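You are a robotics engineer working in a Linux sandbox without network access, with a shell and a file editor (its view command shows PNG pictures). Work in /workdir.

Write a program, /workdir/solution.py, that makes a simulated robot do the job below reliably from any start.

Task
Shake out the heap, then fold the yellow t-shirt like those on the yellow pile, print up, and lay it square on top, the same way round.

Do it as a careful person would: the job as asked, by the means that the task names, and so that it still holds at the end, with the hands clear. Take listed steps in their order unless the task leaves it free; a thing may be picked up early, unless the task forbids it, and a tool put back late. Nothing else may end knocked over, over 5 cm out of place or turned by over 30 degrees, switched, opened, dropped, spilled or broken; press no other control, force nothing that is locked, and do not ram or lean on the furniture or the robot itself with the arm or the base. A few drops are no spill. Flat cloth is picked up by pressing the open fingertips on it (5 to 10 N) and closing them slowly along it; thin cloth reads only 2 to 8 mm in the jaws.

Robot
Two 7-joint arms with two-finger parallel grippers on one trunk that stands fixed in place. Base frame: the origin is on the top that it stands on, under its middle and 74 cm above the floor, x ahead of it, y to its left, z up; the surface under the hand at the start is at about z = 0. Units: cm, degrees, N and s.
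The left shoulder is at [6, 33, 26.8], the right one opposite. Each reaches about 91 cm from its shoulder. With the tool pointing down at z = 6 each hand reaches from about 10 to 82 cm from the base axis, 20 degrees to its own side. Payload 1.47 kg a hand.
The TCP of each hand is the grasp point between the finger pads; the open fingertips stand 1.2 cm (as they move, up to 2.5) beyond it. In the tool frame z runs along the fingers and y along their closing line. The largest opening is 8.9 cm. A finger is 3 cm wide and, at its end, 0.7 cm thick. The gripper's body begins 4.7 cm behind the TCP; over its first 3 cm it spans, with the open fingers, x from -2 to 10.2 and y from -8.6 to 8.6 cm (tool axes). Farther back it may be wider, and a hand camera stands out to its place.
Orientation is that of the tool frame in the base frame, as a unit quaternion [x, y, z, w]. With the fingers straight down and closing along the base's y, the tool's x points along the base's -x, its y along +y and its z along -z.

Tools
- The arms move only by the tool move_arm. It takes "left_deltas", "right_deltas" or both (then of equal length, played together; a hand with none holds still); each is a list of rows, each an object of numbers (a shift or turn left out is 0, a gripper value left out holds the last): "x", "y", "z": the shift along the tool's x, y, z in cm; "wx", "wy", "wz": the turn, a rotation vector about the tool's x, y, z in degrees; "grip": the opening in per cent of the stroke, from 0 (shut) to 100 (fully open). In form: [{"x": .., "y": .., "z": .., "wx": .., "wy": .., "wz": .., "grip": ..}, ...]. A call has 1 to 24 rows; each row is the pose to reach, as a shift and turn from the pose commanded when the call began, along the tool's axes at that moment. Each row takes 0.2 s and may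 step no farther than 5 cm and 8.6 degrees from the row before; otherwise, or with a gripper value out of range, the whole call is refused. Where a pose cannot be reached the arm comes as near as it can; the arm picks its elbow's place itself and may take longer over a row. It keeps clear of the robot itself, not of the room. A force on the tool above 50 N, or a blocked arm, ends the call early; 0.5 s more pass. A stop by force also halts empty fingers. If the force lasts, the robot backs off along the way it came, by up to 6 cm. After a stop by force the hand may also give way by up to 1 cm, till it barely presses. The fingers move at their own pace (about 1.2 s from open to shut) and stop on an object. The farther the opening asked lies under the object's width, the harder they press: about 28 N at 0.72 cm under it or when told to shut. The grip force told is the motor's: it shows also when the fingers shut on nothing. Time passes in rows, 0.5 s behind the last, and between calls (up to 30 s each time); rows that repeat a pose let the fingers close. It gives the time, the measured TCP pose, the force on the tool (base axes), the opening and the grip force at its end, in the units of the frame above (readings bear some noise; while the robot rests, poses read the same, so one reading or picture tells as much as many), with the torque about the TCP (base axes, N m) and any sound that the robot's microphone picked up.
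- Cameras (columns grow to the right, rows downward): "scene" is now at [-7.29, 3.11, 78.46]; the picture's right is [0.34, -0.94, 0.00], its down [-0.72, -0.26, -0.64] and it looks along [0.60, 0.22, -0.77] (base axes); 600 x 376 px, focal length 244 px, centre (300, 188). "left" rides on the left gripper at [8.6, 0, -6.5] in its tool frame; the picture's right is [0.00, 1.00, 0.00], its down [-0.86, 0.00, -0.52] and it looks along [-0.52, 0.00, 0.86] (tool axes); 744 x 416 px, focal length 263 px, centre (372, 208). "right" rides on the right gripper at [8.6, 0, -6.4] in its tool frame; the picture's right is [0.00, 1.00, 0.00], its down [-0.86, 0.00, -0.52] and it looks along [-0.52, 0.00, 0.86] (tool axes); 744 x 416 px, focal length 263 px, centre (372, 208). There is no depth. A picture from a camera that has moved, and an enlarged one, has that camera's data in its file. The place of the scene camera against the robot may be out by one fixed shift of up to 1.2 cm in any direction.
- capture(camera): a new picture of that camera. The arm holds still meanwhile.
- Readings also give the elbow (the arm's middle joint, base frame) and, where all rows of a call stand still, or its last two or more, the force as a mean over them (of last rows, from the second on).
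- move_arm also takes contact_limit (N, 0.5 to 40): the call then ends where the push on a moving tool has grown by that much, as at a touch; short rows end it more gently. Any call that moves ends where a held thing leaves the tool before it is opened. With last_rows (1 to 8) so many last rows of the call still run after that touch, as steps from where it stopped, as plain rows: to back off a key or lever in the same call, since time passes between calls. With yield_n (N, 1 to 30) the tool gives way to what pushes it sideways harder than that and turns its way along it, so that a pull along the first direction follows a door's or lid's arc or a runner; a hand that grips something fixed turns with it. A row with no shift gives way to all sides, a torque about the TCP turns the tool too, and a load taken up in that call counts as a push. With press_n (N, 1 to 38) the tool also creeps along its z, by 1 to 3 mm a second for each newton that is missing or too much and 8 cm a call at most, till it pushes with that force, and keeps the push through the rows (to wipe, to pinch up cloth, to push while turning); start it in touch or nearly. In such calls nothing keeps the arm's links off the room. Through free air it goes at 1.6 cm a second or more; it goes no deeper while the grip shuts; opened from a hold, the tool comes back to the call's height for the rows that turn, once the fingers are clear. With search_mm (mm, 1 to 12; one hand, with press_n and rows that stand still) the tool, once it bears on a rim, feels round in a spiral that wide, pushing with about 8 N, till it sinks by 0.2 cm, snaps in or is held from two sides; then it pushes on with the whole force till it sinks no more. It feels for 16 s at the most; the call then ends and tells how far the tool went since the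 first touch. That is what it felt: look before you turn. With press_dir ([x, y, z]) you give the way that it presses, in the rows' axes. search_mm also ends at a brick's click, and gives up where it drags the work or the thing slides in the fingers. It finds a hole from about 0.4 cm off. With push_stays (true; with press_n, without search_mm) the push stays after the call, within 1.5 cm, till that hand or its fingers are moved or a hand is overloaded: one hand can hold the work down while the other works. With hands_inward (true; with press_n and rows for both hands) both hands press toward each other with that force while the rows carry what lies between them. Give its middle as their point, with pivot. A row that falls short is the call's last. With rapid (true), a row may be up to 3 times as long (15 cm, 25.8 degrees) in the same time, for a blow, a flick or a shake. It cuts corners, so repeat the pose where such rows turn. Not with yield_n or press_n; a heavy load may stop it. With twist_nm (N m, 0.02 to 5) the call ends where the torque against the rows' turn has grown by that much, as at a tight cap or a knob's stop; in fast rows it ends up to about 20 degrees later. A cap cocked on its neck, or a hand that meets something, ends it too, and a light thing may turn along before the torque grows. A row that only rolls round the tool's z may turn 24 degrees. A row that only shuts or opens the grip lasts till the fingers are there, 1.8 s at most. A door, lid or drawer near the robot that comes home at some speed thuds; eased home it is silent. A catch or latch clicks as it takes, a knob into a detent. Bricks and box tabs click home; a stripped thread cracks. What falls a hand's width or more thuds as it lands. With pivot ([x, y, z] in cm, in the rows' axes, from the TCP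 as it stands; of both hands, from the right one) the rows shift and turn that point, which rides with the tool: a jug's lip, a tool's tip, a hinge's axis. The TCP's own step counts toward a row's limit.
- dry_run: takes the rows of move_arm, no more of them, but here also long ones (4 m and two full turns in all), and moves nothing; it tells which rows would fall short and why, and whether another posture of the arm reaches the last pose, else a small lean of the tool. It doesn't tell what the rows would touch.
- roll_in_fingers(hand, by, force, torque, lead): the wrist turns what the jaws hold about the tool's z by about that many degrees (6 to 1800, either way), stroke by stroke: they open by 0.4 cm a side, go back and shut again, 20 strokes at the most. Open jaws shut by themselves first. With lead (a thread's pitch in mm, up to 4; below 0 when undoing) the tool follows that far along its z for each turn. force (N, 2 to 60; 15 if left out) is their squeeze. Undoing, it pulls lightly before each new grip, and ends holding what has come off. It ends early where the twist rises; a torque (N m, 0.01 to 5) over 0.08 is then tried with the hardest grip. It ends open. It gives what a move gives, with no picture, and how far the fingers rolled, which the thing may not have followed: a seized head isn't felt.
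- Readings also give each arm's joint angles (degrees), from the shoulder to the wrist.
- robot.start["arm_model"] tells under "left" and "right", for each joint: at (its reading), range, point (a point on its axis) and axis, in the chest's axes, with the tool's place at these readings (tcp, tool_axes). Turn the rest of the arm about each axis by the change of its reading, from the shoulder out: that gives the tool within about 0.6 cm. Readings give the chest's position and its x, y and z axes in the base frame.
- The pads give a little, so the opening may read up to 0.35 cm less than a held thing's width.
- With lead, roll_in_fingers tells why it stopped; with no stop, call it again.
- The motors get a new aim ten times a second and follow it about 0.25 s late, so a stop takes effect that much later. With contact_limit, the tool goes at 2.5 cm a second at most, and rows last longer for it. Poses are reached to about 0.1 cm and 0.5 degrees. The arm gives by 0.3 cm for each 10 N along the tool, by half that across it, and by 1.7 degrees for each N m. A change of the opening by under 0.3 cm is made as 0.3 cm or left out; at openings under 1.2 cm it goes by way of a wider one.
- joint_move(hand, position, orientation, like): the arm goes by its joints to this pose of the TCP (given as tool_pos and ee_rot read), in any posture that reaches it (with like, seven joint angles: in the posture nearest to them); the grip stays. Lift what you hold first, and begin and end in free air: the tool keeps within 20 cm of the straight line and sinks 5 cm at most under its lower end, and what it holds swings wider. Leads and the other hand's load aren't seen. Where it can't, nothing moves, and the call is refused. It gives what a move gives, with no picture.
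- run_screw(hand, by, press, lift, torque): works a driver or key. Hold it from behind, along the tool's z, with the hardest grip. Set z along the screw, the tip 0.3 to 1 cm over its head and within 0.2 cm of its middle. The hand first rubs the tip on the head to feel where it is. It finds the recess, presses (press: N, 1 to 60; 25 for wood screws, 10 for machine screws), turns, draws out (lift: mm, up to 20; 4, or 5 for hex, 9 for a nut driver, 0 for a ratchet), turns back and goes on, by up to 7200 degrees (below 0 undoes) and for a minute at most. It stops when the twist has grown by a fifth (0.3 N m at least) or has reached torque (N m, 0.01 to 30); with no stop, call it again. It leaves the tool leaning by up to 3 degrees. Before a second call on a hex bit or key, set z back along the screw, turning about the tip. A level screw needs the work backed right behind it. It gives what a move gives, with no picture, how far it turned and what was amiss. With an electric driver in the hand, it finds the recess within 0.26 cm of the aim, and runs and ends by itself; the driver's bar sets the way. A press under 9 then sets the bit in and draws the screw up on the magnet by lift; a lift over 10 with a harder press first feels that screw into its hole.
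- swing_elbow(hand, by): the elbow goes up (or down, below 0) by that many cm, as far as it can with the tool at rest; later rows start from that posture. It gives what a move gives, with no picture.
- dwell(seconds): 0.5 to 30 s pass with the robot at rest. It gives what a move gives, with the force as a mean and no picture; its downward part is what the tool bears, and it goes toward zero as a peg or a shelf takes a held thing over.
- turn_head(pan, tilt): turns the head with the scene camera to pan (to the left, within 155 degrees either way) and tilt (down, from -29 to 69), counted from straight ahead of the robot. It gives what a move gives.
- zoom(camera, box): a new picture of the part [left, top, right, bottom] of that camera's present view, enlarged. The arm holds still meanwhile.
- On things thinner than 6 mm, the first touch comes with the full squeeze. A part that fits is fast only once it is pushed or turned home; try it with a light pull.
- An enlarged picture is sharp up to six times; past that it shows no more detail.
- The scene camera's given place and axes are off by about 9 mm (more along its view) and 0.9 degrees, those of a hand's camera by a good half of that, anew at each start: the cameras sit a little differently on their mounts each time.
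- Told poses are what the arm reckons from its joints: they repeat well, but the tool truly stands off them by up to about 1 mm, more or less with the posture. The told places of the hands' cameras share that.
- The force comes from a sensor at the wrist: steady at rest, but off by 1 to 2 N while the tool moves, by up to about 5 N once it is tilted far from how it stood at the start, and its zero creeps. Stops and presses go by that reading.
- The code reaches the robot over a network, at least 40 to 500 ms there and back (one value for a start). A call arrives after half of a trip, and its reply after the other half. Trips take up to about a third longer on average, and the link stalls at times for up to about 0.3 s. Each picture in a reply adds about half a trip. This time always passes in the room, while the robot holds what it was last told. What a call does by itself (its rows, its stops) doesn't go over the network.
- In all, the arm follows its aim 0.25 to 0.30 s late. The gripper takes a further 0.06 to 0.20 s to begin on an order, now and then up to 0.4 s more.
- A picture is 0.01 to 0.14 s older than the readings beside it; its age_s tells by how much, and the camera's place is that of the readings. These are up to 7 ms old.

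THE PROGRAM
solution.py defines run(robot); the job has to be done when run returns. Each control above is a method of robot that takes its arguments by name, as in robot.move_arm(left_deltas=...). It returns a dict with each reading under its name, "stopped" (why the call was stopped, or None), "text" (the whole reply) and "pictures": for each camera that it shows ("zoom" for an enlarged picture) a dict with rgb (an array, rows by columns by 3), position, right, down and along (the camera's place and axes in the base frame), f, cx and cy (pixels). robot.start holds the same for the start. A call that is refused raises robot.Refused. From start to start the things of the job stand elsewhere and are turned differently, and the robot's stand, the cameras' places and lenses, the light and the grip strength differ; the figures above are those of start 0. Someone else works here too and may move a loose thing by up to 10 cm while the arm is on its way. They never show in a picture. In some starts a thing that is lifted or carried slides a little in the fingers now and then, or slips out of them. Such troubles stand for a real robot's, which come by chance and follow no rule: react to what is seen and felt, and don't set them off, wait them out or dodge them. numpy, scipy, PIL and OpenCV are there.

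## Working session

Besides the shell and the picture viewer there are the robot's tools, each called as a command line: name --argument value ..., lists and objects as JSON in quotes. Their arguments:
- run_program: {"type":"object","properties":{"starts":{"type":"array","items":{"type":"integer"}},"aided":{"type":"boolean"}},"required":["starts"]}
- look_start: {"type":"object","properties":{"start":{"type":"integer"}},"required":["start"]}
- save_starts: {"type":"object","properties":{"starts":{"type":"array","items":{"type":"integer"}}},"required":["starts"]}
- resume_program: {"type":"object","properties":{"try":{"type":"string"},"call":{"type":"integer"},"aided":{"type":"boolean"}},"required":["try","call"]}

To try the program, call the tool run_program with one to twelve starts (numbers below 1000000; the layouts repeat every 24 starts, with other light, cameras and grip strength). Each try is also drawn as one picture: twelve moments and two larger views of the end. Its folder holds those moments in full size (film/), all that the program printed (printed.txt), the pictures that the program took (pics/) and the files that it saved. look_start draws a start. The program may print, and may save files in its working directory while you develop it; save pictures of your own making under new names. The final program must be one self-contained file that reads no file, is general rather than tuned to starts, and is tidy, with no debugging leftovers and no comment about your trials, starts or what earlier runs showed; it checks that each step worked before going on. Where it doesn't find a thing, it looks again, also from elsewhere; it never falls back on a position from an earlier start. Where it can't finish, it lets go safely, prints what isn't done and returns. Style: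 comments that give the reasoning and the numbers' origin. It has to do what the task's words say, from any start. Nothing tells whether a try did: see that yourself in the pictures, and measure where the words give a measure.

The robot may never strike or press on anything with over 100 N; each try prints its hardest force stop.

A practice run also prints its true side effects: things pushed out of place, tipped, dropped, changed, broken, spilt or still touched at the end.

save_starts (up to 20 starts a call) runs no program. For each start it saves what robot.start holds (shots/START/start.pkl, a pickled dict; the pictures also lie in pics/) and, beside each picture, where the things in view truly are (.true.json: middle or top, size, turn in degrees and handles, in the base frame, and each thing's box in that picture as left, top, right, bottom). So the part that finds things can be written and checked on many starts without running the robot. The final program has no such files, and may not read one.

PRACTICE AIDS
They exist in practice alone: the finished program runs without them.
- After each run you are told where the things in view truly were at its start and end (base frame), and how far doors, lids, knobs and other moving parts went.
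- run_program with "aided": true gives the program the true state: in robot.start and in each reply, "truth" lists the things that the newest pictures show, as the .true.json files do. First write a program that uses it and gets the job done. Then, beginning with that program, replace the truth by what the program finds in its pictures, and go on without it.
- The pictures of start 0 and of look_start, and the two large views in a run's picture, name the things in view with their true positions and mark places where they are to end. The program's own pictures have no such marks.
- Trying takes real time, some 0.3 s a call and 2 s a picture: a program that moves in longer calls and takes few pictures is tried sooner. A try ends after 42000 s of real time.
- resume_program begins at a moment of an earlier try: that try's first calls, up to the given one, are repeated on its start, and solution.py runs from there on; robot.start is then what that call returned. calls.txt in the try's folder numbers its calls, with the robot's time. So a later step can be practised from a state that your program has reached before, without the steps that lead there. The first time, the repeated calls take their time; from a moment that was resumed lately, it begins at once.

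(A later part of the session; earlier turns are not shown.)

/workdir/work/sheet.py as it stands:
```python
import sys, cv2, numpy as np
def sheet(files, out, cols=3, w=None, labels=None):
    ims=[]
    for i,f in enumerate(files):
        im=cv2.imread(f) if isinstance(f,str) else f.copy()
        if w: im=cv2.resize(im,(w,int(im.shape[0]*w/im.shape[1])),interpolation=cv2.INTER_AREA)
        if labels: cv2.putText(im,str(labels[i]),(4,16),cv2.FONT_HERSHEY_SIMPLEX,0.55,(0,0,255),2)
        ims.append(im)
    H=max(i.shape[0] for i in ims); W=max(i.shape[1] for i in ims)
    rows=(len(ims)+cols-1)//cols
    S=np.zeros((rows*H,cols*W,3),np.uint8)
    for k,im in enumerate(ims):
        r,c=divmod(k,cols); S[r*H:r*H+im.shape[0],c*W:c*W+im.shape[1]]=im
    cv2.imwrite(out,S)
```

run_program --starts '[0,1,12]' --aided true

```text
start 0: the program ran to its end; ended at 11 s after 10 calls; force stops 0; side effects: none; picture: runs/004_start0/film.png
truly, at the start (base frame, cm): yellow t-shirt middle [51.2, 29.5, 2.2], its own corners (two of the hem, then the upper outer ends) [[47.6, 25.3, 0.3], [51.3, 30.2, 0.2], [56.8, 25.3, 0.1], [42.4, 38.1, 0.2]], the middle of its top edge [53.9, 34.7, 0.2], 22% lying open
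truly, at the end (base frame, cm): yellow t-shirt middle [51.2, 29.5, 2.2], its own corners (two of the hem, then the upper outer ends) [[47.6, 25.3, 0.3], [51.3, 30.2, 0.2], [56.8, 25.3, 0.1], [42.4, 38.1, 0.2]], the middle of its top edge [53.9, 34.7, 0.2], 22% lying open
clock: 1.6
left_tool_pos: [38.86, 50.99, 34.33]
left_ee_rot: [0.0, 1.0, 0.001, 0.001]
left_force: [0.1, 0.0, -0.1]
left_wrist_torque: [0.01, 0.02, 0.0]
left_gripper_width: 8.88
left_grip_force: 0.0
left_joint angles: [-62.5, -23.2, 27.0, 118.0, 10.4, 82.9, 141.3]
left_elbow: [4.81, 25.5, 55.6]
right_tool_pos: [45.49, 8.3, 27.37]
right_ee_rot: [-0.001, 1.0, 0.0, 0.0]
right_force: [-0.1, 0.0, 0.0]
right_wrist_torque: [0.0, -0.02, 0.0]
right_gripper_width: 8.88
right_grip_force: 0.0
right_joint angles: [42.5, 19.0, 4.7, 85.1, -1.6, 76.1, -132.8]
right_elbow: [16.4, -22.91, 52.81]
chest position: [0.0, -0.01, 26.81]
chest axes: [[1.0, 0.0, 0.0], [0.0, 1.0, 0.0], [0.0, 0.0, 1.0]]
head pan, tilt: [60.0, 55.0] [] 3.5865957736968994
[{'name': 'yellow t-shirt', 'centre': [51.2, 29.5, 2.2], 'corners': [[41.3, 37.8, 0.5], [41.8, 23.3, 1.5], [55.5, 21.0, 1.7], [59.6, 36.8, 1.1]], 'top_z': 6.5, 'own_corners': [[47.6, 25.3, 0.3], [51.3, 30.2, 0.2], [56.8, 25.3, 0.1], [42.4, 38.1, 0.2]], 'lies_open': 0.22, 'neck': [53.9, 34.7, 0.2]}]
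3.9 [] 4.2948009967803955
[{'name': 'yellow t-shirt', 'centre': [51.2, 29.5, 2.2], 'corners': [[41.3, 37.8, 0.5], [41.8, 23.3, 1.5], [55.5, 21.0, 1.7], [59.6, 36.8, 1.1]], 'top_z': 6.5, 'own_corners': [[47.6, 25.3, 0.3], [51.3, 30.2, 0.2], [56.8, 25.3, 0.1], [42.4, 38.1, 0.2]], 'lies_open': 0.22, 'neck': [53.9, 34.7, 0.2]}]
6.0 [] 3.4517822265625
[{'name': 'yellow t-shirt', 'centre': [51.2, 29.5, 2.2], 'corners': [[41.3, 37.8, 0.5], [41.8, 23.3, 1.5], [55.5, 21.0, 1.7], [59.6, 36.8, 1.1]], 'top_z': 6.5, 'own_corners': [[47.6, 25.3, 0.3], [51.3, 30.2, 0.2], [56.8, 25.3, 0.1], [42.4, 38.1, 0.2]], 'lies_open': 0.22, 'neck': [53.9, 34.7, 0.2]}]
8.2 [] 3.9139509201049805
[{'name': 'yellow t-shirt', 'centre': [51.2, 29.5, 2.2], 'corners': [[41.3, 37.8, 0.5], [41.8, 23.3, 1.5], [55.5, 21.0, 1.7], [59.6, 36.8, 1.1]], 'top_z': 6.5, 'own_corners': [[47.6, 25.3, 0.3], [51.3, 30.2, 0.2], [56.8, 25.3, 0.1], [42.4, 38.1, 0.2]], 'lies_open': 0.22, 'neck': [53.9, 34.7, 0.2]}]
10.3 [] 3.528940200805664
[{'name': 'yellow t-shirt', 'centre': [51.2, 29.5, 2.2], 'corners': [[41.3, 37.8, 0.5], [41.8, 23.3, 1.5], [55.5, 21.0, 1.7], [59.6, 36.8, 1.1]], 'top_z': 6.5, 'own_corners': [[47.6, 25.3, 0.3], [51.3, 30.2, 0.2], [56.8, 25.3, 0.1], [42.4, 38.1, 0.2]], 'lies_open': 0.22, 'neck': [53.9, 34.7, 0.2]}]

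start 1: the program ran to its end; ended at 12 s after 10 calls; force stops 0; side effects: none; picture: runs/004_start1/film.png
truly, at the start (base frame, cm): yellow t-shirt middle [43.6, -3.6, 2.2], its own corners (two of the hem, then the upper outer ends) [[38.2, -2.4, 0.3], [44.3, -3.4, 0.2], [42.5, -10.5, 0.1], [47.1, 8.2, 0.2]], the middle of its top edge [49.4, -3.6, 0.2], 22% lying open
truly, at the end (base frame, cm): yellow t-shirt middle [43.6, -3.6, 2.2], its own corners (two of the hem, then the upper outer ends) [[38.2, -2.4, 0.3], [44.3, -3.4, 0.2], [42.5, -10.5, 0.1], [47.1, 8.2, 0.2]], the middle of its top edge [49.4, -3.6, 0.2], 22% lying open
clock: 1.9
left_tool_pos: [36.91, 13.05, 34.56]
left_ee_rot: [0.0, 1.0, 0.0, 0.0]
left_force: [0.0, -0.1, 0.0]
left_wrist_torque: [0.01, 0.0, 0.0]
left_gripper_width: 8.89
left_grip_force: 0.0
left_joint angles: [43.9, -21.6, -8.9, 118.7, -3.3, 82.7, -143.9]
left_elbow: [2.31, 37.7, 55.98]
right_tool_pos: [35.47, -16.69, 31.95]
right_ee_rot: [0.0, 1.0, -0.001, 0.001]
right_force: [-0.1, -0.2, 0.0]
right_wrist_torque: [0.02, -0.02, 0.0]
right_gripper_width: 8.89
right_grip_force: 0.1
right_joint angles: [61.5, -31.3, -24.7, 127.8, -12.9, 81.4, -138.1]
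right_elbow: [2.6, -43.78, 54.33]
chest position: [-0.02, -0.0, 26.8]
chest axes: [[1.0, 0.0, 0.0], [0.0, 1.0, 0.0], [0.0, 0.0, 1.0]]
head pan, tilt: [60.0, 54.9] [] 4.201413869857788
[{'name': 'yellow t-shirt', 'centre': [43.6, -3.6, 2.2], 'corners': [[46.2, 9.0, 0.5], [33.8, 1.7, 1.5], [38.2, -11.4, 1.7], [54.0, -7.5, 1.1]], 'top_z': 6.5, 'own_corners': [[38.2, -2.4, 0.3], [44.3, -3.4, 0.2], [42.5, -10.5, 0.1], [47.1, 8.2, 0.2]], 'lies_open': 0.22, 'neck': [49.4, -3.6, 0.2]}]
4.3 [] 4.629735469818115
[{'name': 'yellow t-shirt', 'centre': [43.6, -3.6, 2.2], 'corners': [[46.2, 9.0, 0.5], [33.8, 1.7, 1.5], [38.2, -11.4, 1.7], [54.0, -7.5, 1.1]], 'top_z': 6.5, 'own_corners': [[38.2, -2.4, 0.3], [44.3, -3.4, 0.2], [42.5, -10.5, 0.1], [47.1, 8.2, 0.2]], 'lies_open': 0.22, 'neck': [49.4, -3.6, 0.2]}]
6.5 [] 3.676154851913452
[{'name': 'yellow t-shirt', 'centre': [43.6, -3.6, 2.2], 'corners': [[46.2, 9.0, 0.5], [33.8, 1.7, 1.5], [38.2, -11.4, 1.7], [54.0, -7.5, 1.1]], 'top_z': 6.5, 'own_corners': [[38.2, -2.4, 0.3], [44.3, -3.4, 0.2], [42.5, -10.5, 0.1], [47.1, 8.2, 0.2]], 'lies_open': 0.22, 'neck': [49.4, -3.6, 0.2]}]
8.8 [] 3.603560209274292
[{'name': 'yellow t-shirt', 'centre': [43.6, -3.6, 2.2], 'corners': [[46.2, 9.0, 0.5], [33.8, 1.7, 1.5], [38.2, -11.4, 1.7], [54.0, -7.5, 1.1]], 'top_z': 6.5, 'own_corners': [[38.2, -2.4, 0.3], [44.3, -3.4, 0.2], [42.5, -10.5, 0.1], [47.1, 8.2, 0.2]], 'lies_open': 0.22, 'neck': [49.4, -3.6, 0.2]}]
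11.0 [] 3.9081833362579346
[{'name': 'yellow t-shirt', 'centre': [43.6, -3.6, 2.2], 'corners': [[46.2, 9.0, 0.5], [33.8, 1.7, 1.5], [38.2, -11.4, 1.7], [54.0, -7.5, 1.1]], 'top_z': 6.5, 'own_corners': [[38.2, -2.4, 0.3], [44.3, -3.4, 0.2], [42.5, -10.5, 0.1], [47.1, 8.2, 0.2]], 'lies_open': 0.22, 'neck': [49.4, -3.6, 0.2]}]

start 12: the program ran to its end; ended at 9 s after 10 calls; force stops 0; side effects: none; picture: runs/004_start12/film.png
truly, at the start (base frame, cm): yellow t-shirt middle [44.3, 8.7, 2.2], its own corners (two of the hem, then the upper outer ends) [[39.7, 11.8, 0.3], [45.0, 8.6, 0.2], [40.7, 2.7, 0.1], [52.0, 18.3, 0.2]], the middle of its top edge [49.7, 6.5, 0.2], 22% lying open
truly, at the end (base frame, cm): yellow t-shirt middle [44.3, 8.7, 2.2], its own corners (two of the hem, then the upper outer ends) [[39.7, 11.8, 0.3], [45.0, 8.6, 0.2], [40.7, 2.7, 0.1], [52.0, 18.3, 0.2]], the middle of its top edge [49.7, 6.5, 0.2], 22% lying open
clock: 1.4
left_tool_pos: [38.8, 25.23, 33.88]
left_ee_rot: [0.0, 1.0, 0.0, 0.0]
left_force: [0.0, 0.0, 0.1]
left_wrist_torque: [0.0, -0.01, 0.0]
left_gripper_width: 8.88
left_grip_force: 0.0
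left_joint angles: [47.1, -31.1, -25.1, 124.3, -12.7, 84.5, -153.5]
left_elbow: [0.09, 42.62, 54.3]
right_tool_pos: [45.08, -10.44, 25.83]
right_ee_rot: [-0.001, 1.0, 0.0, 0.0]
right_force: [0.1, 0.1, 0.1]
right_wrist_torque: [-0.01, 0.01, 0.01]
right_gripper_width: 8.88
right_grip_force: 0.1
right_joint angles: [26.3, -4.6, 3.6, 117.0, 0.3, 67.5, -150.3]
right_elbow: [8.41, -31.43, 56.41]
chest position: [0.01, 0.01, 26.82]
chest axes: [[1.0, 0.0, 0.0], [0.0, 1.0, 0.0], [0.0, 0.0, 1.0]]
head pan, tilt: [60.0, 55.0] [] 3.566108226776123
[{'name': 'yellow t-shirt', 'centre': [44.3, 8.7, 2.2], 'corners': [[51.5, 19.4, 0.5], [37.2, 17.3, 1.5], [36.3, 3.5, 1.7], [52.4, 1.1, 1.1]], 'top_z': 6.5, 'own_corners': [[39.7, 11.8, 0.3], [45.0, 8.6, 0.2], [40.7, 2.7, 0.1], [52.0, 18.3, 0.2]], 'lies_open': 0.22, 'neck': [49.7, 6.5, 0.2]}]
3.4 [] 4.068563461303711
[{'name': 'yellow t-shirt', 'centre': [44.3, 8.7, 2.2], 'corners': [[51.5, 19.4, 0.5], [37.2, 17.3, 1.5], [36.3, 3.5, 1.7], [52.4, 1.1, 1.1]], 'top_z': 6.5, 'own_corners': [[39.7, 11.8, 0.3], [45.0, 8.6, 0.2], [40.7, 2.7, 0.1], [52.0, 18.3, 0.2]], 'lies_open': 0.22, 'neck': [49.7, 6.5, 0.2]}]
5.2 [] 3.6864216327667236
[{'name': 'yellow t-shirt', 'centre': [44.3, 8.7, 2.2], 'corners': [[51.5, 19.4, 0.5], [37.2, 17.3, 1.5], [36.3, 3.5, 1.7], [52.4, 1.1, 1.1]], 'top_z': 6.5, 'own_corners': [[39.7, 11.8, 0.3], [45.0, 8.6, 0.2], [40.7, 2.7, 0.1], [52.0, 18.3, 0.2]], 'lies_open': 0.22, 'neck': [49.7, 6.5, 0.2]}]
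7.0 [] 3.266770839691162
[{'name': 'yellow t-shirt', 'centre': [44.3, 8.7, 2.2], 'corners': [[51.5, 19.4, 0.5], [37.2, 17.3, 1.5], [36.3, 3.5, 1.7], [52.4, 1.1, 1.1]], 'top_z': 6.5, 'own_corners': [[39.7, 11.8, 0.3], [45.0, 8.6, 0.2], [40.7, 2.7, 0.1], [52.0, 18.3, 0.2]], 'lies_open': 0.22, 'neck': [49.7, 6.5, 0.2]}]
8.9 [] 3.2182998657226562
[{'name': 'yellow t-shirt', 'centre': [44.3, 8.7, 2.2], 'corners': [[51.5, 19.4, 0.5], [37.2, 17.3, 1.5], [36.3, 3.5, 1.7], [52.4, 1.1, 1.1]], 'top_z': 6.5, 'own_corners': [[39.7, 11.8, 0.3], [45.0, 8.6, 0.2], [40.7, 2.7, 0.1], [52.0, 18.3, 0.2]], 'lies_open': 0.22, 'neck': [49.7, 6.5, 0.2]}]
```

```bash
cd /workdir; ls -R runs/004_start0; cat runs/004_start0/calls.txt; cat >> work/sheet.py <<'E'

def topview(p, x0,x1,y0,y1, s=5, z=0):
    """top view: up = +x, left = +y"""
    xs=np.arange(x1,x0,-1/s); ys=np.arange(y1,y0,-1/s)
    X,Y=np.meshgrid(xs,ys,indexing='ij')
    P=np.stack([X,Y,np.full_like(X,z)],-1)-np.array(p['position'])
    d=P@np.array(p['along']); 
    u=p['cx']+p['f']*(P@np.array(p['right']))/np.maximum(d,1e-3); v=p['cy']+p['f']*(P@np.array(p['down']))/np.maximum(d,1e-3)
    im=cv2.remap(np.ascontiguousarray(p['rgb'][...,::-1]),u.astype('f')-.5,v.astype('f')-.5,cv2.INTER_LINEAR)
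    H,W=p['rgb'].shape[:2]
    w=np.clip(np.minimum(np.minimum(u,W-u),np.minimum(v,H-v)),0,None)*(d>0)
    return im,w
def grid(im,x0,x1,y0,y1,s,step=10):
    im=im.copy()
    for x in range(int(np.ceil(x0/step))*step,int(x1),step):
        r=int((x1-x)*s); cv2.line(im,(0,r),(im.shape[1],r),(255,255,0) if x==0 else (90,90,90),1); cv2.putText(im,str(x),(0,r),0,0.4,(0,255,255),1)
    for y in range(int(np.ceil(y0/step))*step,int(y1),step):
        c=int((y1-y)*s); cv2.line(im,(c,0),(c,im.shape[0]),(255,255,0) if y==0 else (90,90,90),1); cv2.putText(im,str(y),(c,12),0,0.4,(0,255,255),1)
    return im
E
python3 -c "
import sys,pickle; sys.path.insert(0,'work')
from sheet import *
ims=[]
for s in [0,1,12]:
    P=pickle.load(open(f'runs/004_start{s}/survey.pkl','rb'))
    B=(-70,90,-110,70)
    t=[topview(p,*B,s=4) for p in P]
    k=np.argmax([w for _,w in t],0)
    im=np.take_along_axis(np.array([a for a,_ in t]),k[None,...,None],0)[0]
    ims.append(grid(im,*B,4))
sheet(ims,'work/a.png',2)
"
```

```text
runs/004_start0:
calls.txt
film
film.png
pics
printed.txt
solution.py
survey.pkl

runs/004_start0/film:
00_0s.png
01_2s.png
02_2s.png
03_4s.png
04_4s.png
05_6s.png
06_6s.png
07_8s.png
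08_8s.png
09_10s.png
10_10s.png
11_11s.png

runs/004_start0/pics:
000_left.json
000_left.png
000_right.json
000_right.png
000_scene.json
000_scene.png
002_scene.json
002_scene.png
004_scene.json
004_scene.png
006_scene.json
006_scene.png
008_scene.json
008_scene.png
010_scene.json
010_scene.png
1 1.6 s turn_head
2 1.9 s capture
3 3.9 s turn_head
4 4.2 s capture
5 6.0 s turn_head
6 6.3 s capture
7 8.2 s turn_head
8 8.4 s capture
9 10.3 s turn_head
10 10.5 s capture
```

View /workdir/work/a.png

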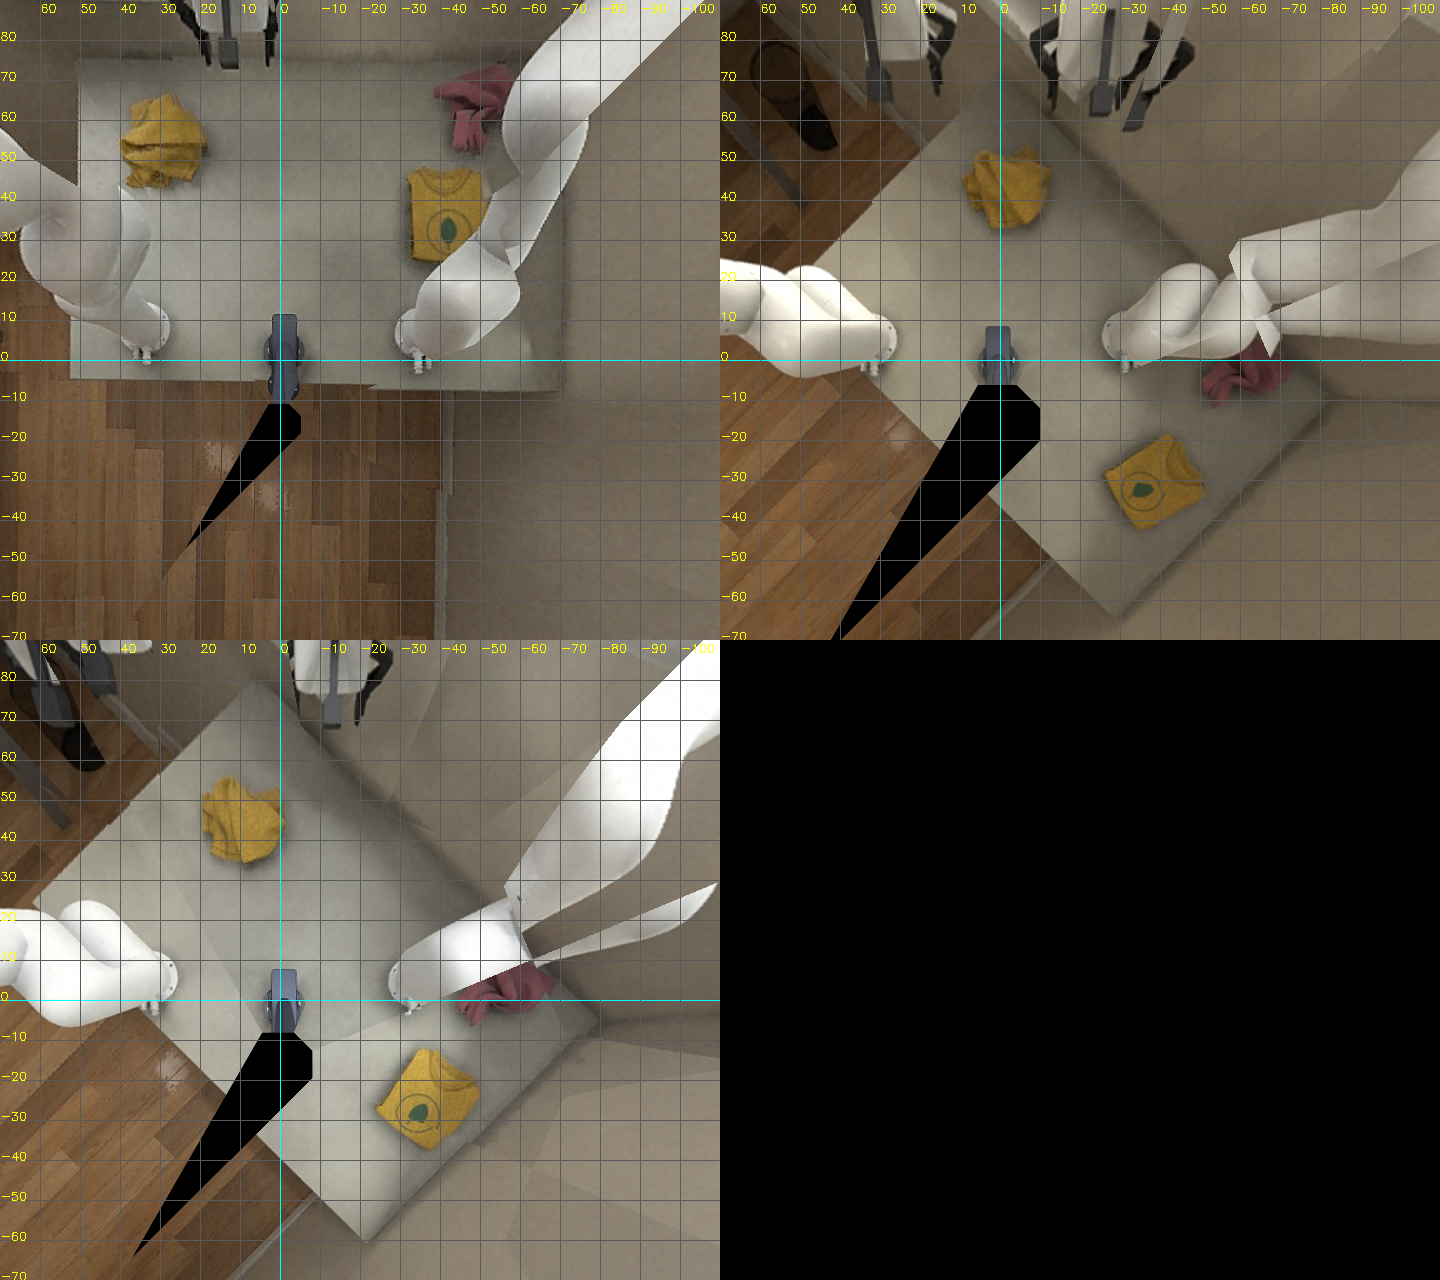

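View /workdir/runs/004_start1/film.png

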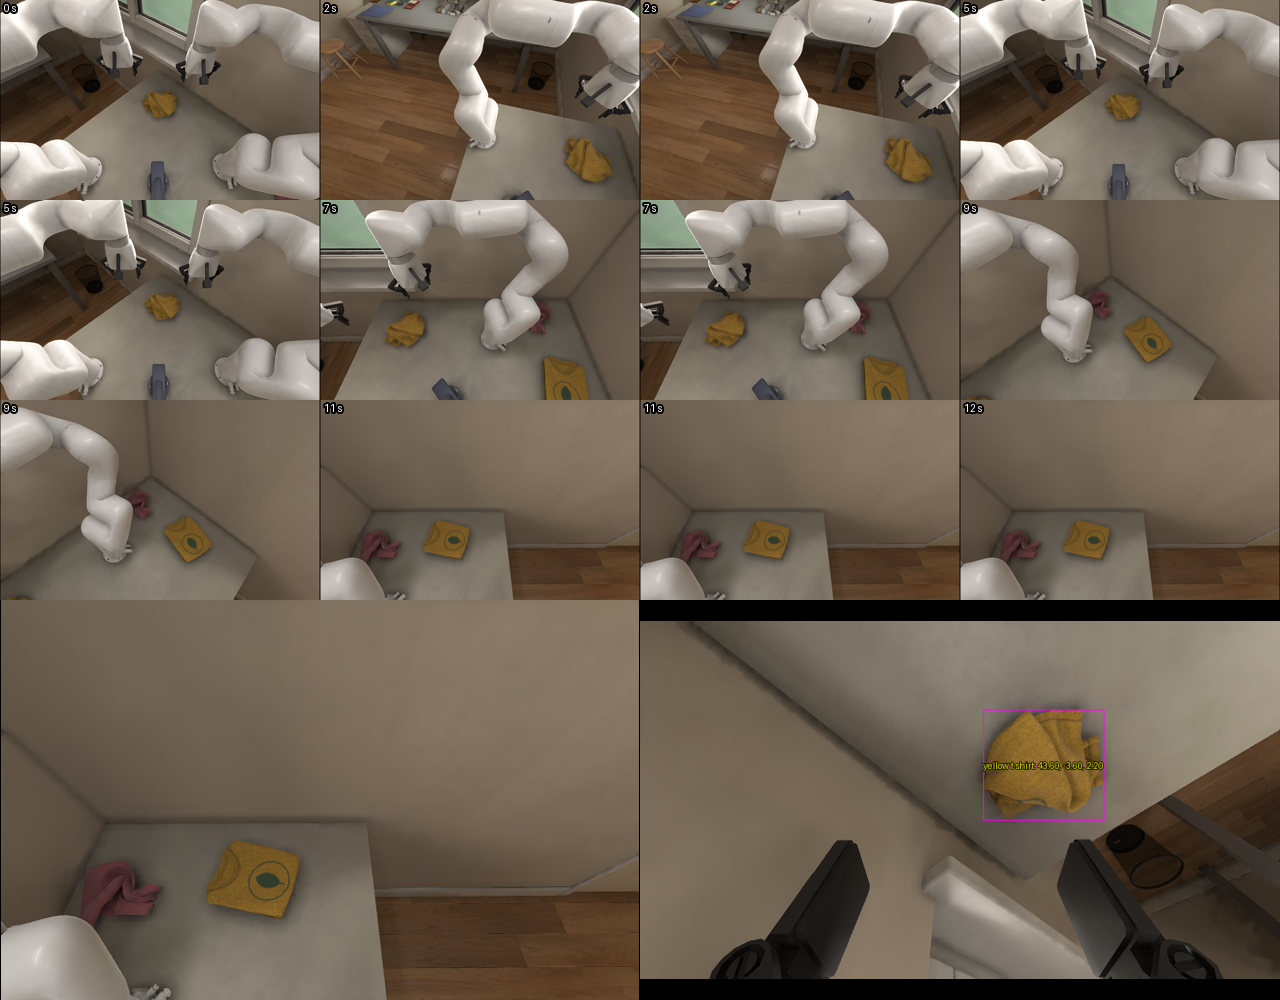

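run_program --starts '[2,3,4,5,6,7,8,9,10,11,13]' --aided true

```text
start 2: the program ran to its end; ended at 4 s after 4 calls; force stops 0; side effects: none; picture: runs/005_start2/film.png
truly, at the start (base frame, cm): yellow t-shirt middle [51.6, 27.2, 2.2], its own corners (two of the hem, then the upper outer ends) [[46.1, 26.7, 0.3], [52.2, 27.6, 0.2], [52.6, 20.2, 0.1], [51.4, 39.5, 0.2]], the middle of its top edge [57.1, 28.9, 0.2], 22% lying open
truly, at the end (base frame, cm): yellow t-shirt middle [51.6, 27.2, 2.2], its own corners (two of the hem, then the upper outer ends) [[46.1, 26.7, 0.3], [52.2, 27.6, 0.2], [52.6, 20.2, 0.1], [51.4, 39.5, 0.2]], the middle of its top edge [57.1, 28.9, 0.2], 22% lying open

start 3: the program ran to its end; ended at 6 s after 4 calls; force stops 0; side effects: none; picture: runs/005_start3/film.png
truly, at the start (base frame, cm): yellow t-shirt middle [43.6, 5.2, 2.2], its own corners (two of the hem, then the upper outer ends) [[38.4, 7.0, 0.3], [44.3, 5.3, 0.2], [41.6, -1.6, 0.1], [48.5, 16.5, 0.2]], the middle of its top edge [49.3, 4.5, 0.2], 22% lying open
truly, at the end (base frame, cm): yellow t-shirt middle [43.6, 5.2, 2.2], its own corners (two of the hem, then the upper outer ends) [[38.4, 7.0, 0.3], [44.3, 5.3, 0.2], [41.6, -1.6, 0.1], [48.5, 16.5, 0.2]], the middle of its top edge [49.3, 4.5, 0.2], 22% lying open

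start 4: the program ran to its end; ended at 4 s after 4 calls; force stops 0; side effects: none; picture: runs/005_start4/film.png
truly, at the start (base frame, cm): yellow t-shirt middle [48.1, -4.7, 2.2], its own corners (two of the hem, then the upper outer ends) [[42.7, -3.6, 0.3], [48.8, -4.4, 0.2], [47.2, -11.6, 0.1], [51.2, 7.2, 0.2]], the middle of its top edge [53.9, -4.5, 0.2], 22% lying open
truly, at the end (base frame, cm): yellow t-shirt middle [48.1, -4.7, 2.2], its own corners (two of the hem, then the upper outer ends) [[42.7, -3.6, 0.3], [48.8, -4.4, 0.2], [47.2, -11.6, 0.1], [51.2, 7.2, 0.2]], the middle of its top edge [53.9, -4.5, 0.2], 22% lying open

start 5: the program ran to its end; ended at 4 s after 4 calls; force stops 0; side effects: none; picture: runs/005_start5/film.png
truly, at the start (base frame, cm): yellow t-shirt middle [45.8, 15.9, 2.2], its own corners (two of the hem, then the upper outer ends) [[40.5, 14.0, 0.3], [46.2, 16.4, 0.2], [48.5, 9.4, 0.1], [42.5, 27.7, 0.2]], the middle of its top edge [50.7, 18.9, 0.2], 22% lying open
truly, at the end (base frame, cm): yellow t-shirt middle [45.8, 15.9, 2.2], its own corners (two of the hem, then the upper outer ends) [[40.5, 14.0, 0.3], [46.2, 16.4, 0.2], [48.5, 9.4, 0.1], [42.5, 27.7, 0.2]], the middle of its top edge [50.7, 18.9, 0.2], 22% lying open

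start 6: the program ran to its end; ended at 4 s after 4 calls; force stops 0; side effects: none; picture: runs/005_start6/film.png
truly, at the start (base frame, cm): yellow t-shirt middle [46.5, 0.1, 2.2], its own corners (two of the hem, then the upper outer ends) [[41.6, 2.8, 0.3], [47.2, 0.1, 0.2], [43.5, -6.2, 0.1], [53.1, 10.5, 0.2]], the middle of its top edge [52.1, -1.5, 0.2], 22% lying open
truly, at the end (base frame, cm): yellow t-shirt middle [46.5, 0.1, 2.2], its own corners (two of the hem, then the upper outer ends) [[41.6, 2.8, 0.3], [47.2, 0.1, 0.2], [43.5, -6.2, 0.1], [53.1, 10.5, 0.2]], the middle of its top edge [52.1, -1.5, 0.2], 22% lying open

start 7: the program ran to its end; ended at 4 s after 4 calls; force stops 0; side effects: none; picture: runs/005_start7/film.png
truly, at the start (base frame, cm): yellow t-shirt middle [47.3, 28.1, 2.2], its own corners (two of the hem, then the upper outer ends) [[41.7, 27.8, 0.3], [47.9, 28.5, 0.2], [48.1, 21.1, 0.1], [47.4, 40.4, 0.2]], the middle of its top edge [52.8, 29.7, 0.2], 22% lying open
truly, at the end (base frame, cm): yellow t-shirt middle [47.3, 28.1, 2.2], its own corners (two of the hem, then the upper outer ends) [[41.7, 27.8, 0.3], [47.9, 28.5, 0.2], [48.1, 21.1, 0.1], [47.4, 40.4, 0.2]], the middle of its top edge [52.8, 29.7, 0.2], 22% lying open

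start 8: the program ran to its end; ended at 4 s after 4 calls; force stops 0; side effects: none; picture: runs/005_start8/film.png
truly, at the start (base frame, cm): yellow t-shirt middle [47.4, 11.3, 2.2], its own corners (two of the hem, then the upper outer ends) [[43.4, 15.1, 0.3], [48.1, 11.1, 0.2], [42.9, 5.9, 0.1], [56.5, 19.6, 0.2]], the middle of its top edge [52.4, 8.3, 0.2], 22% lying open
truly, at the end (base frame, cm): yellow t-shirt middle [47.4, 11.3, 2.2], its own corners (two of the hem, then the upper outer ends) [[43.4, 15.1, 0.3], [48.1, 11.1, 0.2], [42.9, 5.9, 0.1], [56.5, 19.6, 0.2]], the middle of its top edge [52.4, 8.3, 0.2], 22% lying open

start 9: the program ran to its end; ended at 4 s after 4 calls; force stops 0; side effects: none; picture: runs/005_start9/film.png
truly, at the start (base frame, cm): yellow t-shirt middle [48.8, 0.5, 2.2], its own corners (two of the hem, then the upper outer ends) [[43.2, 0.2, 0.3], [49.4, 0.9, 0.2], [49.6, -6.5, 0.1], [48.9, 12.8, 0.2]], the middle of its top edge [54.4, 2.1, 0.2], 22% lying open
truly, at the end (base frame, cm): yellow t-shirt middle [48.8, 0.5, 2.2], its own corners (two of the hem, then the upper outer ends) [[43.2, 0.2, 0.3], [49.4, 0.9, 0.2], [49.6, -6.5, 0.1], [48.9, 12.8, 0.2]], the middle of its top edge [54.4, 2.1, 0.2], 22% lying open

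start 10: the program ran to its end; ended at 4 s after 4 calls; force stops 0; side effects: none; picture: runs/005_start10/film.png
truly, at the start (base frame, cm): yellow t-shirt middle [46.3, -3.6, 2.2], its own corners (two of the hem, then the upper outer ends) [[41.5, -0.8, 0.3], [47.0, -3.6, 0.2], [43.0, -9.8, 0.1], [53.3, 6.5, 0.2]], the middle of its top edge [51.8, -5.4, 0.2], 22% lying open
truly, at the end (base frame, cm): yellow t-shirt middle [46.3, -3.6, 2.2], its own corners (two of the hem, then the upper outer ends) [[41.5, -0.8, 0.3], [47.0, -3.6, 0.2], [43.0, -9.8, 0.1], [53.3, 6.5, 0.2]], the middle of its top edge [51.8, -5.4, 0.2], 22% lying open

start 11: the program ran to its end; ended at 4 s after 4 calls; force stops 0; side effects: none; picture: runs/005_start11/film.png
truly, at the start (base frame, cm): yellow t-shirt middle [52.1, 34.9, 2.2], its own corners (two of the hem, then the upper outer ends) [[47.4, 31.9, 0.3], [52.4, 35.5, 0.2], [56.2, 29.2, 0.1], [46.1, 45.7, 0.2]], the middle of its top edge [56.2, 39.0, 0.2], 22% lying open
truly, at the end (base frame, cm): yellow t-shirt middle [52.1, 34.9, 2.2], its own corners (two of the hem, then the upper outer ends) [[47.4, 31.9, 0.3], [52.4, 35.5, 0.2], [56.2, 29.2, 0.1], [46.1, 45.7, 0.2]], the middle of its top edge [56.2, 39.0, 0.2], 22% lying open

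start 13: the program ran to its end; ended at 6 s after 4 calls; force stops 0; side effects: none; picture: runs/005_start13/film.png
truly, at the start (base frame, cm): yellow t-shirt middle [37.4, 29.2, 2.2], its own corners (two of the hem, then the upper outer ends) [[33.6, 25.2, 0.3], [37.6, 29.9, 0.2], [42.8, 24.7, 0.1], [29.1, 38.3, 0.2]], the middle of its top edge [40.4, 34.2, 0.2], 22% lying open
truly, at the end (base frame, cm): yellow t-shirt middle [37.4, 29.2, 2.2], its own corners (two of the hem, then the upper outer ends) [[33.6, 25.2, 0.3], [37.6, 29.9, 0.2], [42.8, 24.7, 0.1], [29.1, 38.3, 0.2]], the middle of its top edge [40.4, 34.2, 0.2], 22% lying open
```

run_program --starts '[14,15,16,17,18,19,20,21,22,23]' --aided true

```text
start 14: the program ran to its end; ended at 5 s after 4 calls; force stops 0; side effects: none; picture: runs/006_start14/film.png
truly, at the start (base frame, cm): yellow t-shirt middle [47.9, 12.3, 2.2], its own corners (two of the hem, then the upper outer ends) [[42.9, 15.0, 0.3], [48.6, 12.4, 0.2], [44.9, 6.0, 0.1], [54.3, 22.8, 0.2]], the middle of its top edge [53.4, 10.8, 0.2], 22% lying open
truly, at the end (base frame, cm): yellow t-shirt middle [47.9, 12.3, 2.2], its own corners (two of the hem, then the upper outer ends) [[42.9, 15.0, 0.3], [48.6, 12.4, 0.2], [44.9, 6.0, 0.1], [54.3, 22.8, 0.2]], the middle of its top edge [53.4, 10.8, 0.2], 22% lying open

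start 15: the program ran to its end; ended at 5 s after 4 calls; force stops 0; side effects: none; picture: runs/006_start15/film.png
truly, at the start (base frame, cm): yellow t-shirt middle [43.1, -6.6, 2.2], its own corners (two of the hem, then the upper outer ends) [[37.6, -5.3, 0.3], [43.8, -6.4, 0.2], [41.9, -13.5, 0.1], [46.6, 5.2, 0.2]], the middle of its top edge [48.9, -6.6, 0.2], 22% lying open
truly, at the end (base frame, cm): yellow t-shirt middle [43.1, -6.6, 2.2], its own corners (two of the hem, then the upper outer ends) [[37.6, -5.3, 0.3], [43.8, -6.4, 0.2], [41.9, -13.5, 0.1], [46.6, 5.2, 0.2]], the middle of its top edge [48.9, -6.6, 0.2], 22% lying open

start 16: the program ran to its end; ended at 5 s after 4 calls; force stops 0; side effects: none; picture: runs/006_start16/film.png
truly, at the start (base frame, cm): yellow t-shirt middle [38.4, 22.8, 2.2], its own corners (two of the hem, then the upper outer ends) [[34.7, 18.7, 0.3], [38.5, 23.5, 0.2], [43.9, 18.5, 0.1], [29.7, 31.6, 0.2]], the middle of its top edge [41.2, 27.9, 0.2], 22% lying open
truly, at the end (base frame, cm): yellow t-shirt middle [38.4, 22.8, 2.2], its own corners (two of the hem, then the upper outer ends) [[34.7, 18.7, 0.3], [38.5, 23.5, 0.2], [43.9, 18.5, 0.1], [29.7, 31.6, 0.2]], the middle of its top edge [41.2, 27.9, 0.2], 22% lying open

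start 17: the program ran to its end; ended at 5 s after 4 calls; force stops 0; side effects: none; picture: runs/006_start17/film.png
truly, at the start (base frame, cm): yellow t-shirt middle [41.3, 20.7, 2.2], its own corners (two of the hem, then the upper outer ends) [[35.8, 20.2, 0.3], [41.9, 21.1, 0.2], [42.3, 13.7, 0.1], [41.1, 33.0, 0.2]], the middle of its top edge [46.8, 22.4, 0.2], 22% lying open
truly, at the end (base frame, cm): yellow t-shirt middle [41.3, 20.7, 2.2], its own corners (two of the hem, then the upper outer ends) [[35.8, 20.2, 0.3], [41.9, 21.1, 0.2], [42.3, 13.7, 0.1], [41.1, 33.0, 0.2]], the middle of its top edge [46.8, 22.4, 0.2], 22% lying open

start 18: the program ran to its end; ended at 4 s after 4 calls; force stops 0; side effects: none; picture: runs/006_start18/film.png
truly, at the start (base frame, cm): yellow t-shirt middle [47.0, 16.0, 2.2], its own corners (two of the hem, then the upper outer ends) [[42.2, 13.2, 0.3], [47.3, 16.6, 0.2], [50.9, 10.2, 0.1], [41.4, 27.0, 0.2]], the middle of its top edge [51.2, 19.9, 0.2], 22% lying open
truly, at the end (base frame, cm): yellow t-shirt middle [47.0, 16.0, 2.2], its own corners (two of the hem, then the upper outer ends) [[42.2, 13.2, 0.3], [47.3, 16.6, 0.2], [50.9, 10.2, 0.1], [41.4, 27.0, 0.2]], the middle of its top edge [51.2, 19.9, 0.2], 22% lying open

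start 19: the program ran to its end; ended at 5 s after 4 calls; force stops 0; side effects: none; picture: runs/006_start19/film.png
truly, at the start (base frame, cm): yellow t-shirt middle [45.9, 18.8, 2.2], its own corners (two of the hem, then the upper outer ends) [[40.9, 16.4, 0.3], [46.3, 19.4, 0.2], [49.3, 12.6, 0.1], [41.3, 30.2, 0.2]], the middle of its top edge [50.4, 22.4, 0.2], 22% lying open
truly, at the end (base frame, cm): yellow t-shirt middle [45.9, 18.8, 2.2], its own corners (two of the hem, then the upper outer ends) [[40.9, 16.4, 0.3], [46.3, 19.4, 0.2], [49.3, 12.6, 0.1], [41.3, 30.2, 0.2]], the middle of its top edge [50.4, 22.4, 0.2], 22% lying open

start 20: the program ran to its end; ended at 5 s after 4 calls; force stops 0; side effects: none; picture: runs/006_start20/film.png
truly, at the start (base frame, cm): yellow t-shirt middle [39.7, 24.8, 2.2], its own corners (two of the hem, then the upper outer ends) [[35.0, 21.8, 0.3], [40.0, 25.4, 0.2], [43.8, 19.1, 0.1], [33.8, 35.6, 0.1]], the middle of its top edge [43.8, 28.9, 0.2], 22% lying open
truly, at the end (base frame, cm): yellow t-shirt middle [39.7, 24.8, 2.2], its own corners (two of the hem, then the upper outer ends) [[35.0, 21.8, 0.3], [40.0, 25.4, 0.2], [43.8, 19.1, 0.1], [33.8, 35.6, 0.1]], the middle of its top edge [43.8, 28.9, 0.2], 22% lying open

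start 21: the program ran to its end; ended at 5 s after 4 calls; force stops 0; side effects: none; picture: runs/006_start21/film.png
truly, at the start (base frame, cm): yellow t-shirt middle [44.4, -4.0, 2.2], its own corners (two of the hem, then the upper outer ends) [[38.9, -3.2, 0.3], [45.1, -3.8, 0.2], [43.8, -11.0, 0.1], [47.0, 8.0, 0.2]], the middle of its top edge [50.2, -3.6, 0.2], 22% lying open
truly, at the end (base frame, cm): yellow t-shirt middle [44.4, -4.0, 2.2], its own corners (two of the hem, then the upper outer ends) [[38.9, -3.2, 0.3], [45.1, -3.8, 0.2], [43.8, -11.0, 0.1], [47.0, 8.0, 0.2]], the middle of its top edge [50.2, -3.6, 0.2], 22% lying open

start 22: the program ran to its end; ended at 5 s after 4 calls; force stops 0; side effects: none; picture: runs/006_start22/film.png
truly, at the start (base frame, cm): yellow t-shirt middle [47.5, 19.0, 2.2], its own corners (two of the hem, then the upper outer ends) [[42.1, 17.5, 0.3], [48.0, 19.5, 0.2], [49.7, 12.3, 0.1], [45.1, 31.0, 0.2]], the middle of its top edge [52.6, 21.6, 0.2], 22% lying open
truly, at the end (base frame, cm): yellow t-shirt middle [47.5, 19.0, 2.2], its own corners (two of the hem, then the upper outer ends) [[42.1, 17.5, 0.3], [48.0, 19.5, 0.2], [49.7, 12.3, 0.1], [45.1, 31.0, 0.2]], the middle of its top edge [52.6, 21.6, 0.2], 22% lying open

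start 23: the program ran to its end; ended at 5 s after 4 calls; force stops 0; side effects: none; picture: runs/006_start23/film.png
truly, at the start (base frame, cm): yellow t-shirt middle [37.8, 2.5, 2.2], its own corners (two of the hem, then the upper outer ends) [[32.6, 4.6, 0.3], [38.5, 2.6, 0.2], [35.4, -4.1, 0.1], [43.2, 13.5, 0.2]], the middle of its top edge [43.4, 1.5, 0.2], 22% lying open
truly, at the end (base frame, cm): yellow t-shirt middle [37.8, 2.5, 2.2], its own corners (two of the hem, then the upper outer ends) [[32.6, 4.6, 0.3], [38.5, 2.6, 0.2], [35.4, -4.1, 0.1], [43.2, 13.5, 0.2]], the middle of its top edge [43.4, 1.5, 0.2], 22% lying open
```

```bash
cd /workdir; python3 -c "import mujoco; print(mujoco.__version__)"; python3 -c "
import importlib.metadata as m
print(sorted((d.metadata['Name'],d.version) for d in m.distributions()))"; python3 -c "
import sys,pickle,glob; sys.path.insert(0,'work')
from sheet import *
ims=[]
for s in range(24):
    P=pickle.load(open(sorted(glob.glob(f'runs/*_start{s}/survey.pkl'))[-1],'rb'))
    B=(-70,90,-100,70)
    t=[topview(p,*B,s=2.6) for p in P]
    k=np.argmax([w for _,w in t],0)
    im=np.take_along_axis(np.array([a for a,_ in t]),k[None,...,None],0)[0]
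    ims.append(grid(im,*B,2.6,20))
sheet(ims[:12],'work/a.png',4,labels=range(12))
sheet(ims[12:],'work/b.png',4,labels=range(12,24))
"
```

```text
3.10.0
[('PyOpenGL', '3.1.10'), ('absl-py', '2.2.2'), ('etils', '1.12.0'), ('fsspec', '2024.12.0'), ('glfw', '2.10.0'), ('importlib_resources', '6.4.4'), ('mujoco', '3.10.0'), ('numpy', '2.3.5'), ('opencv-python-headless', '4.12.0.88'), ('pillow', '12.3.0'), ('scipy', '1.16.1'), ('typing_extensions', '4.15.0'), ('zipp', '3.21.0')]
```

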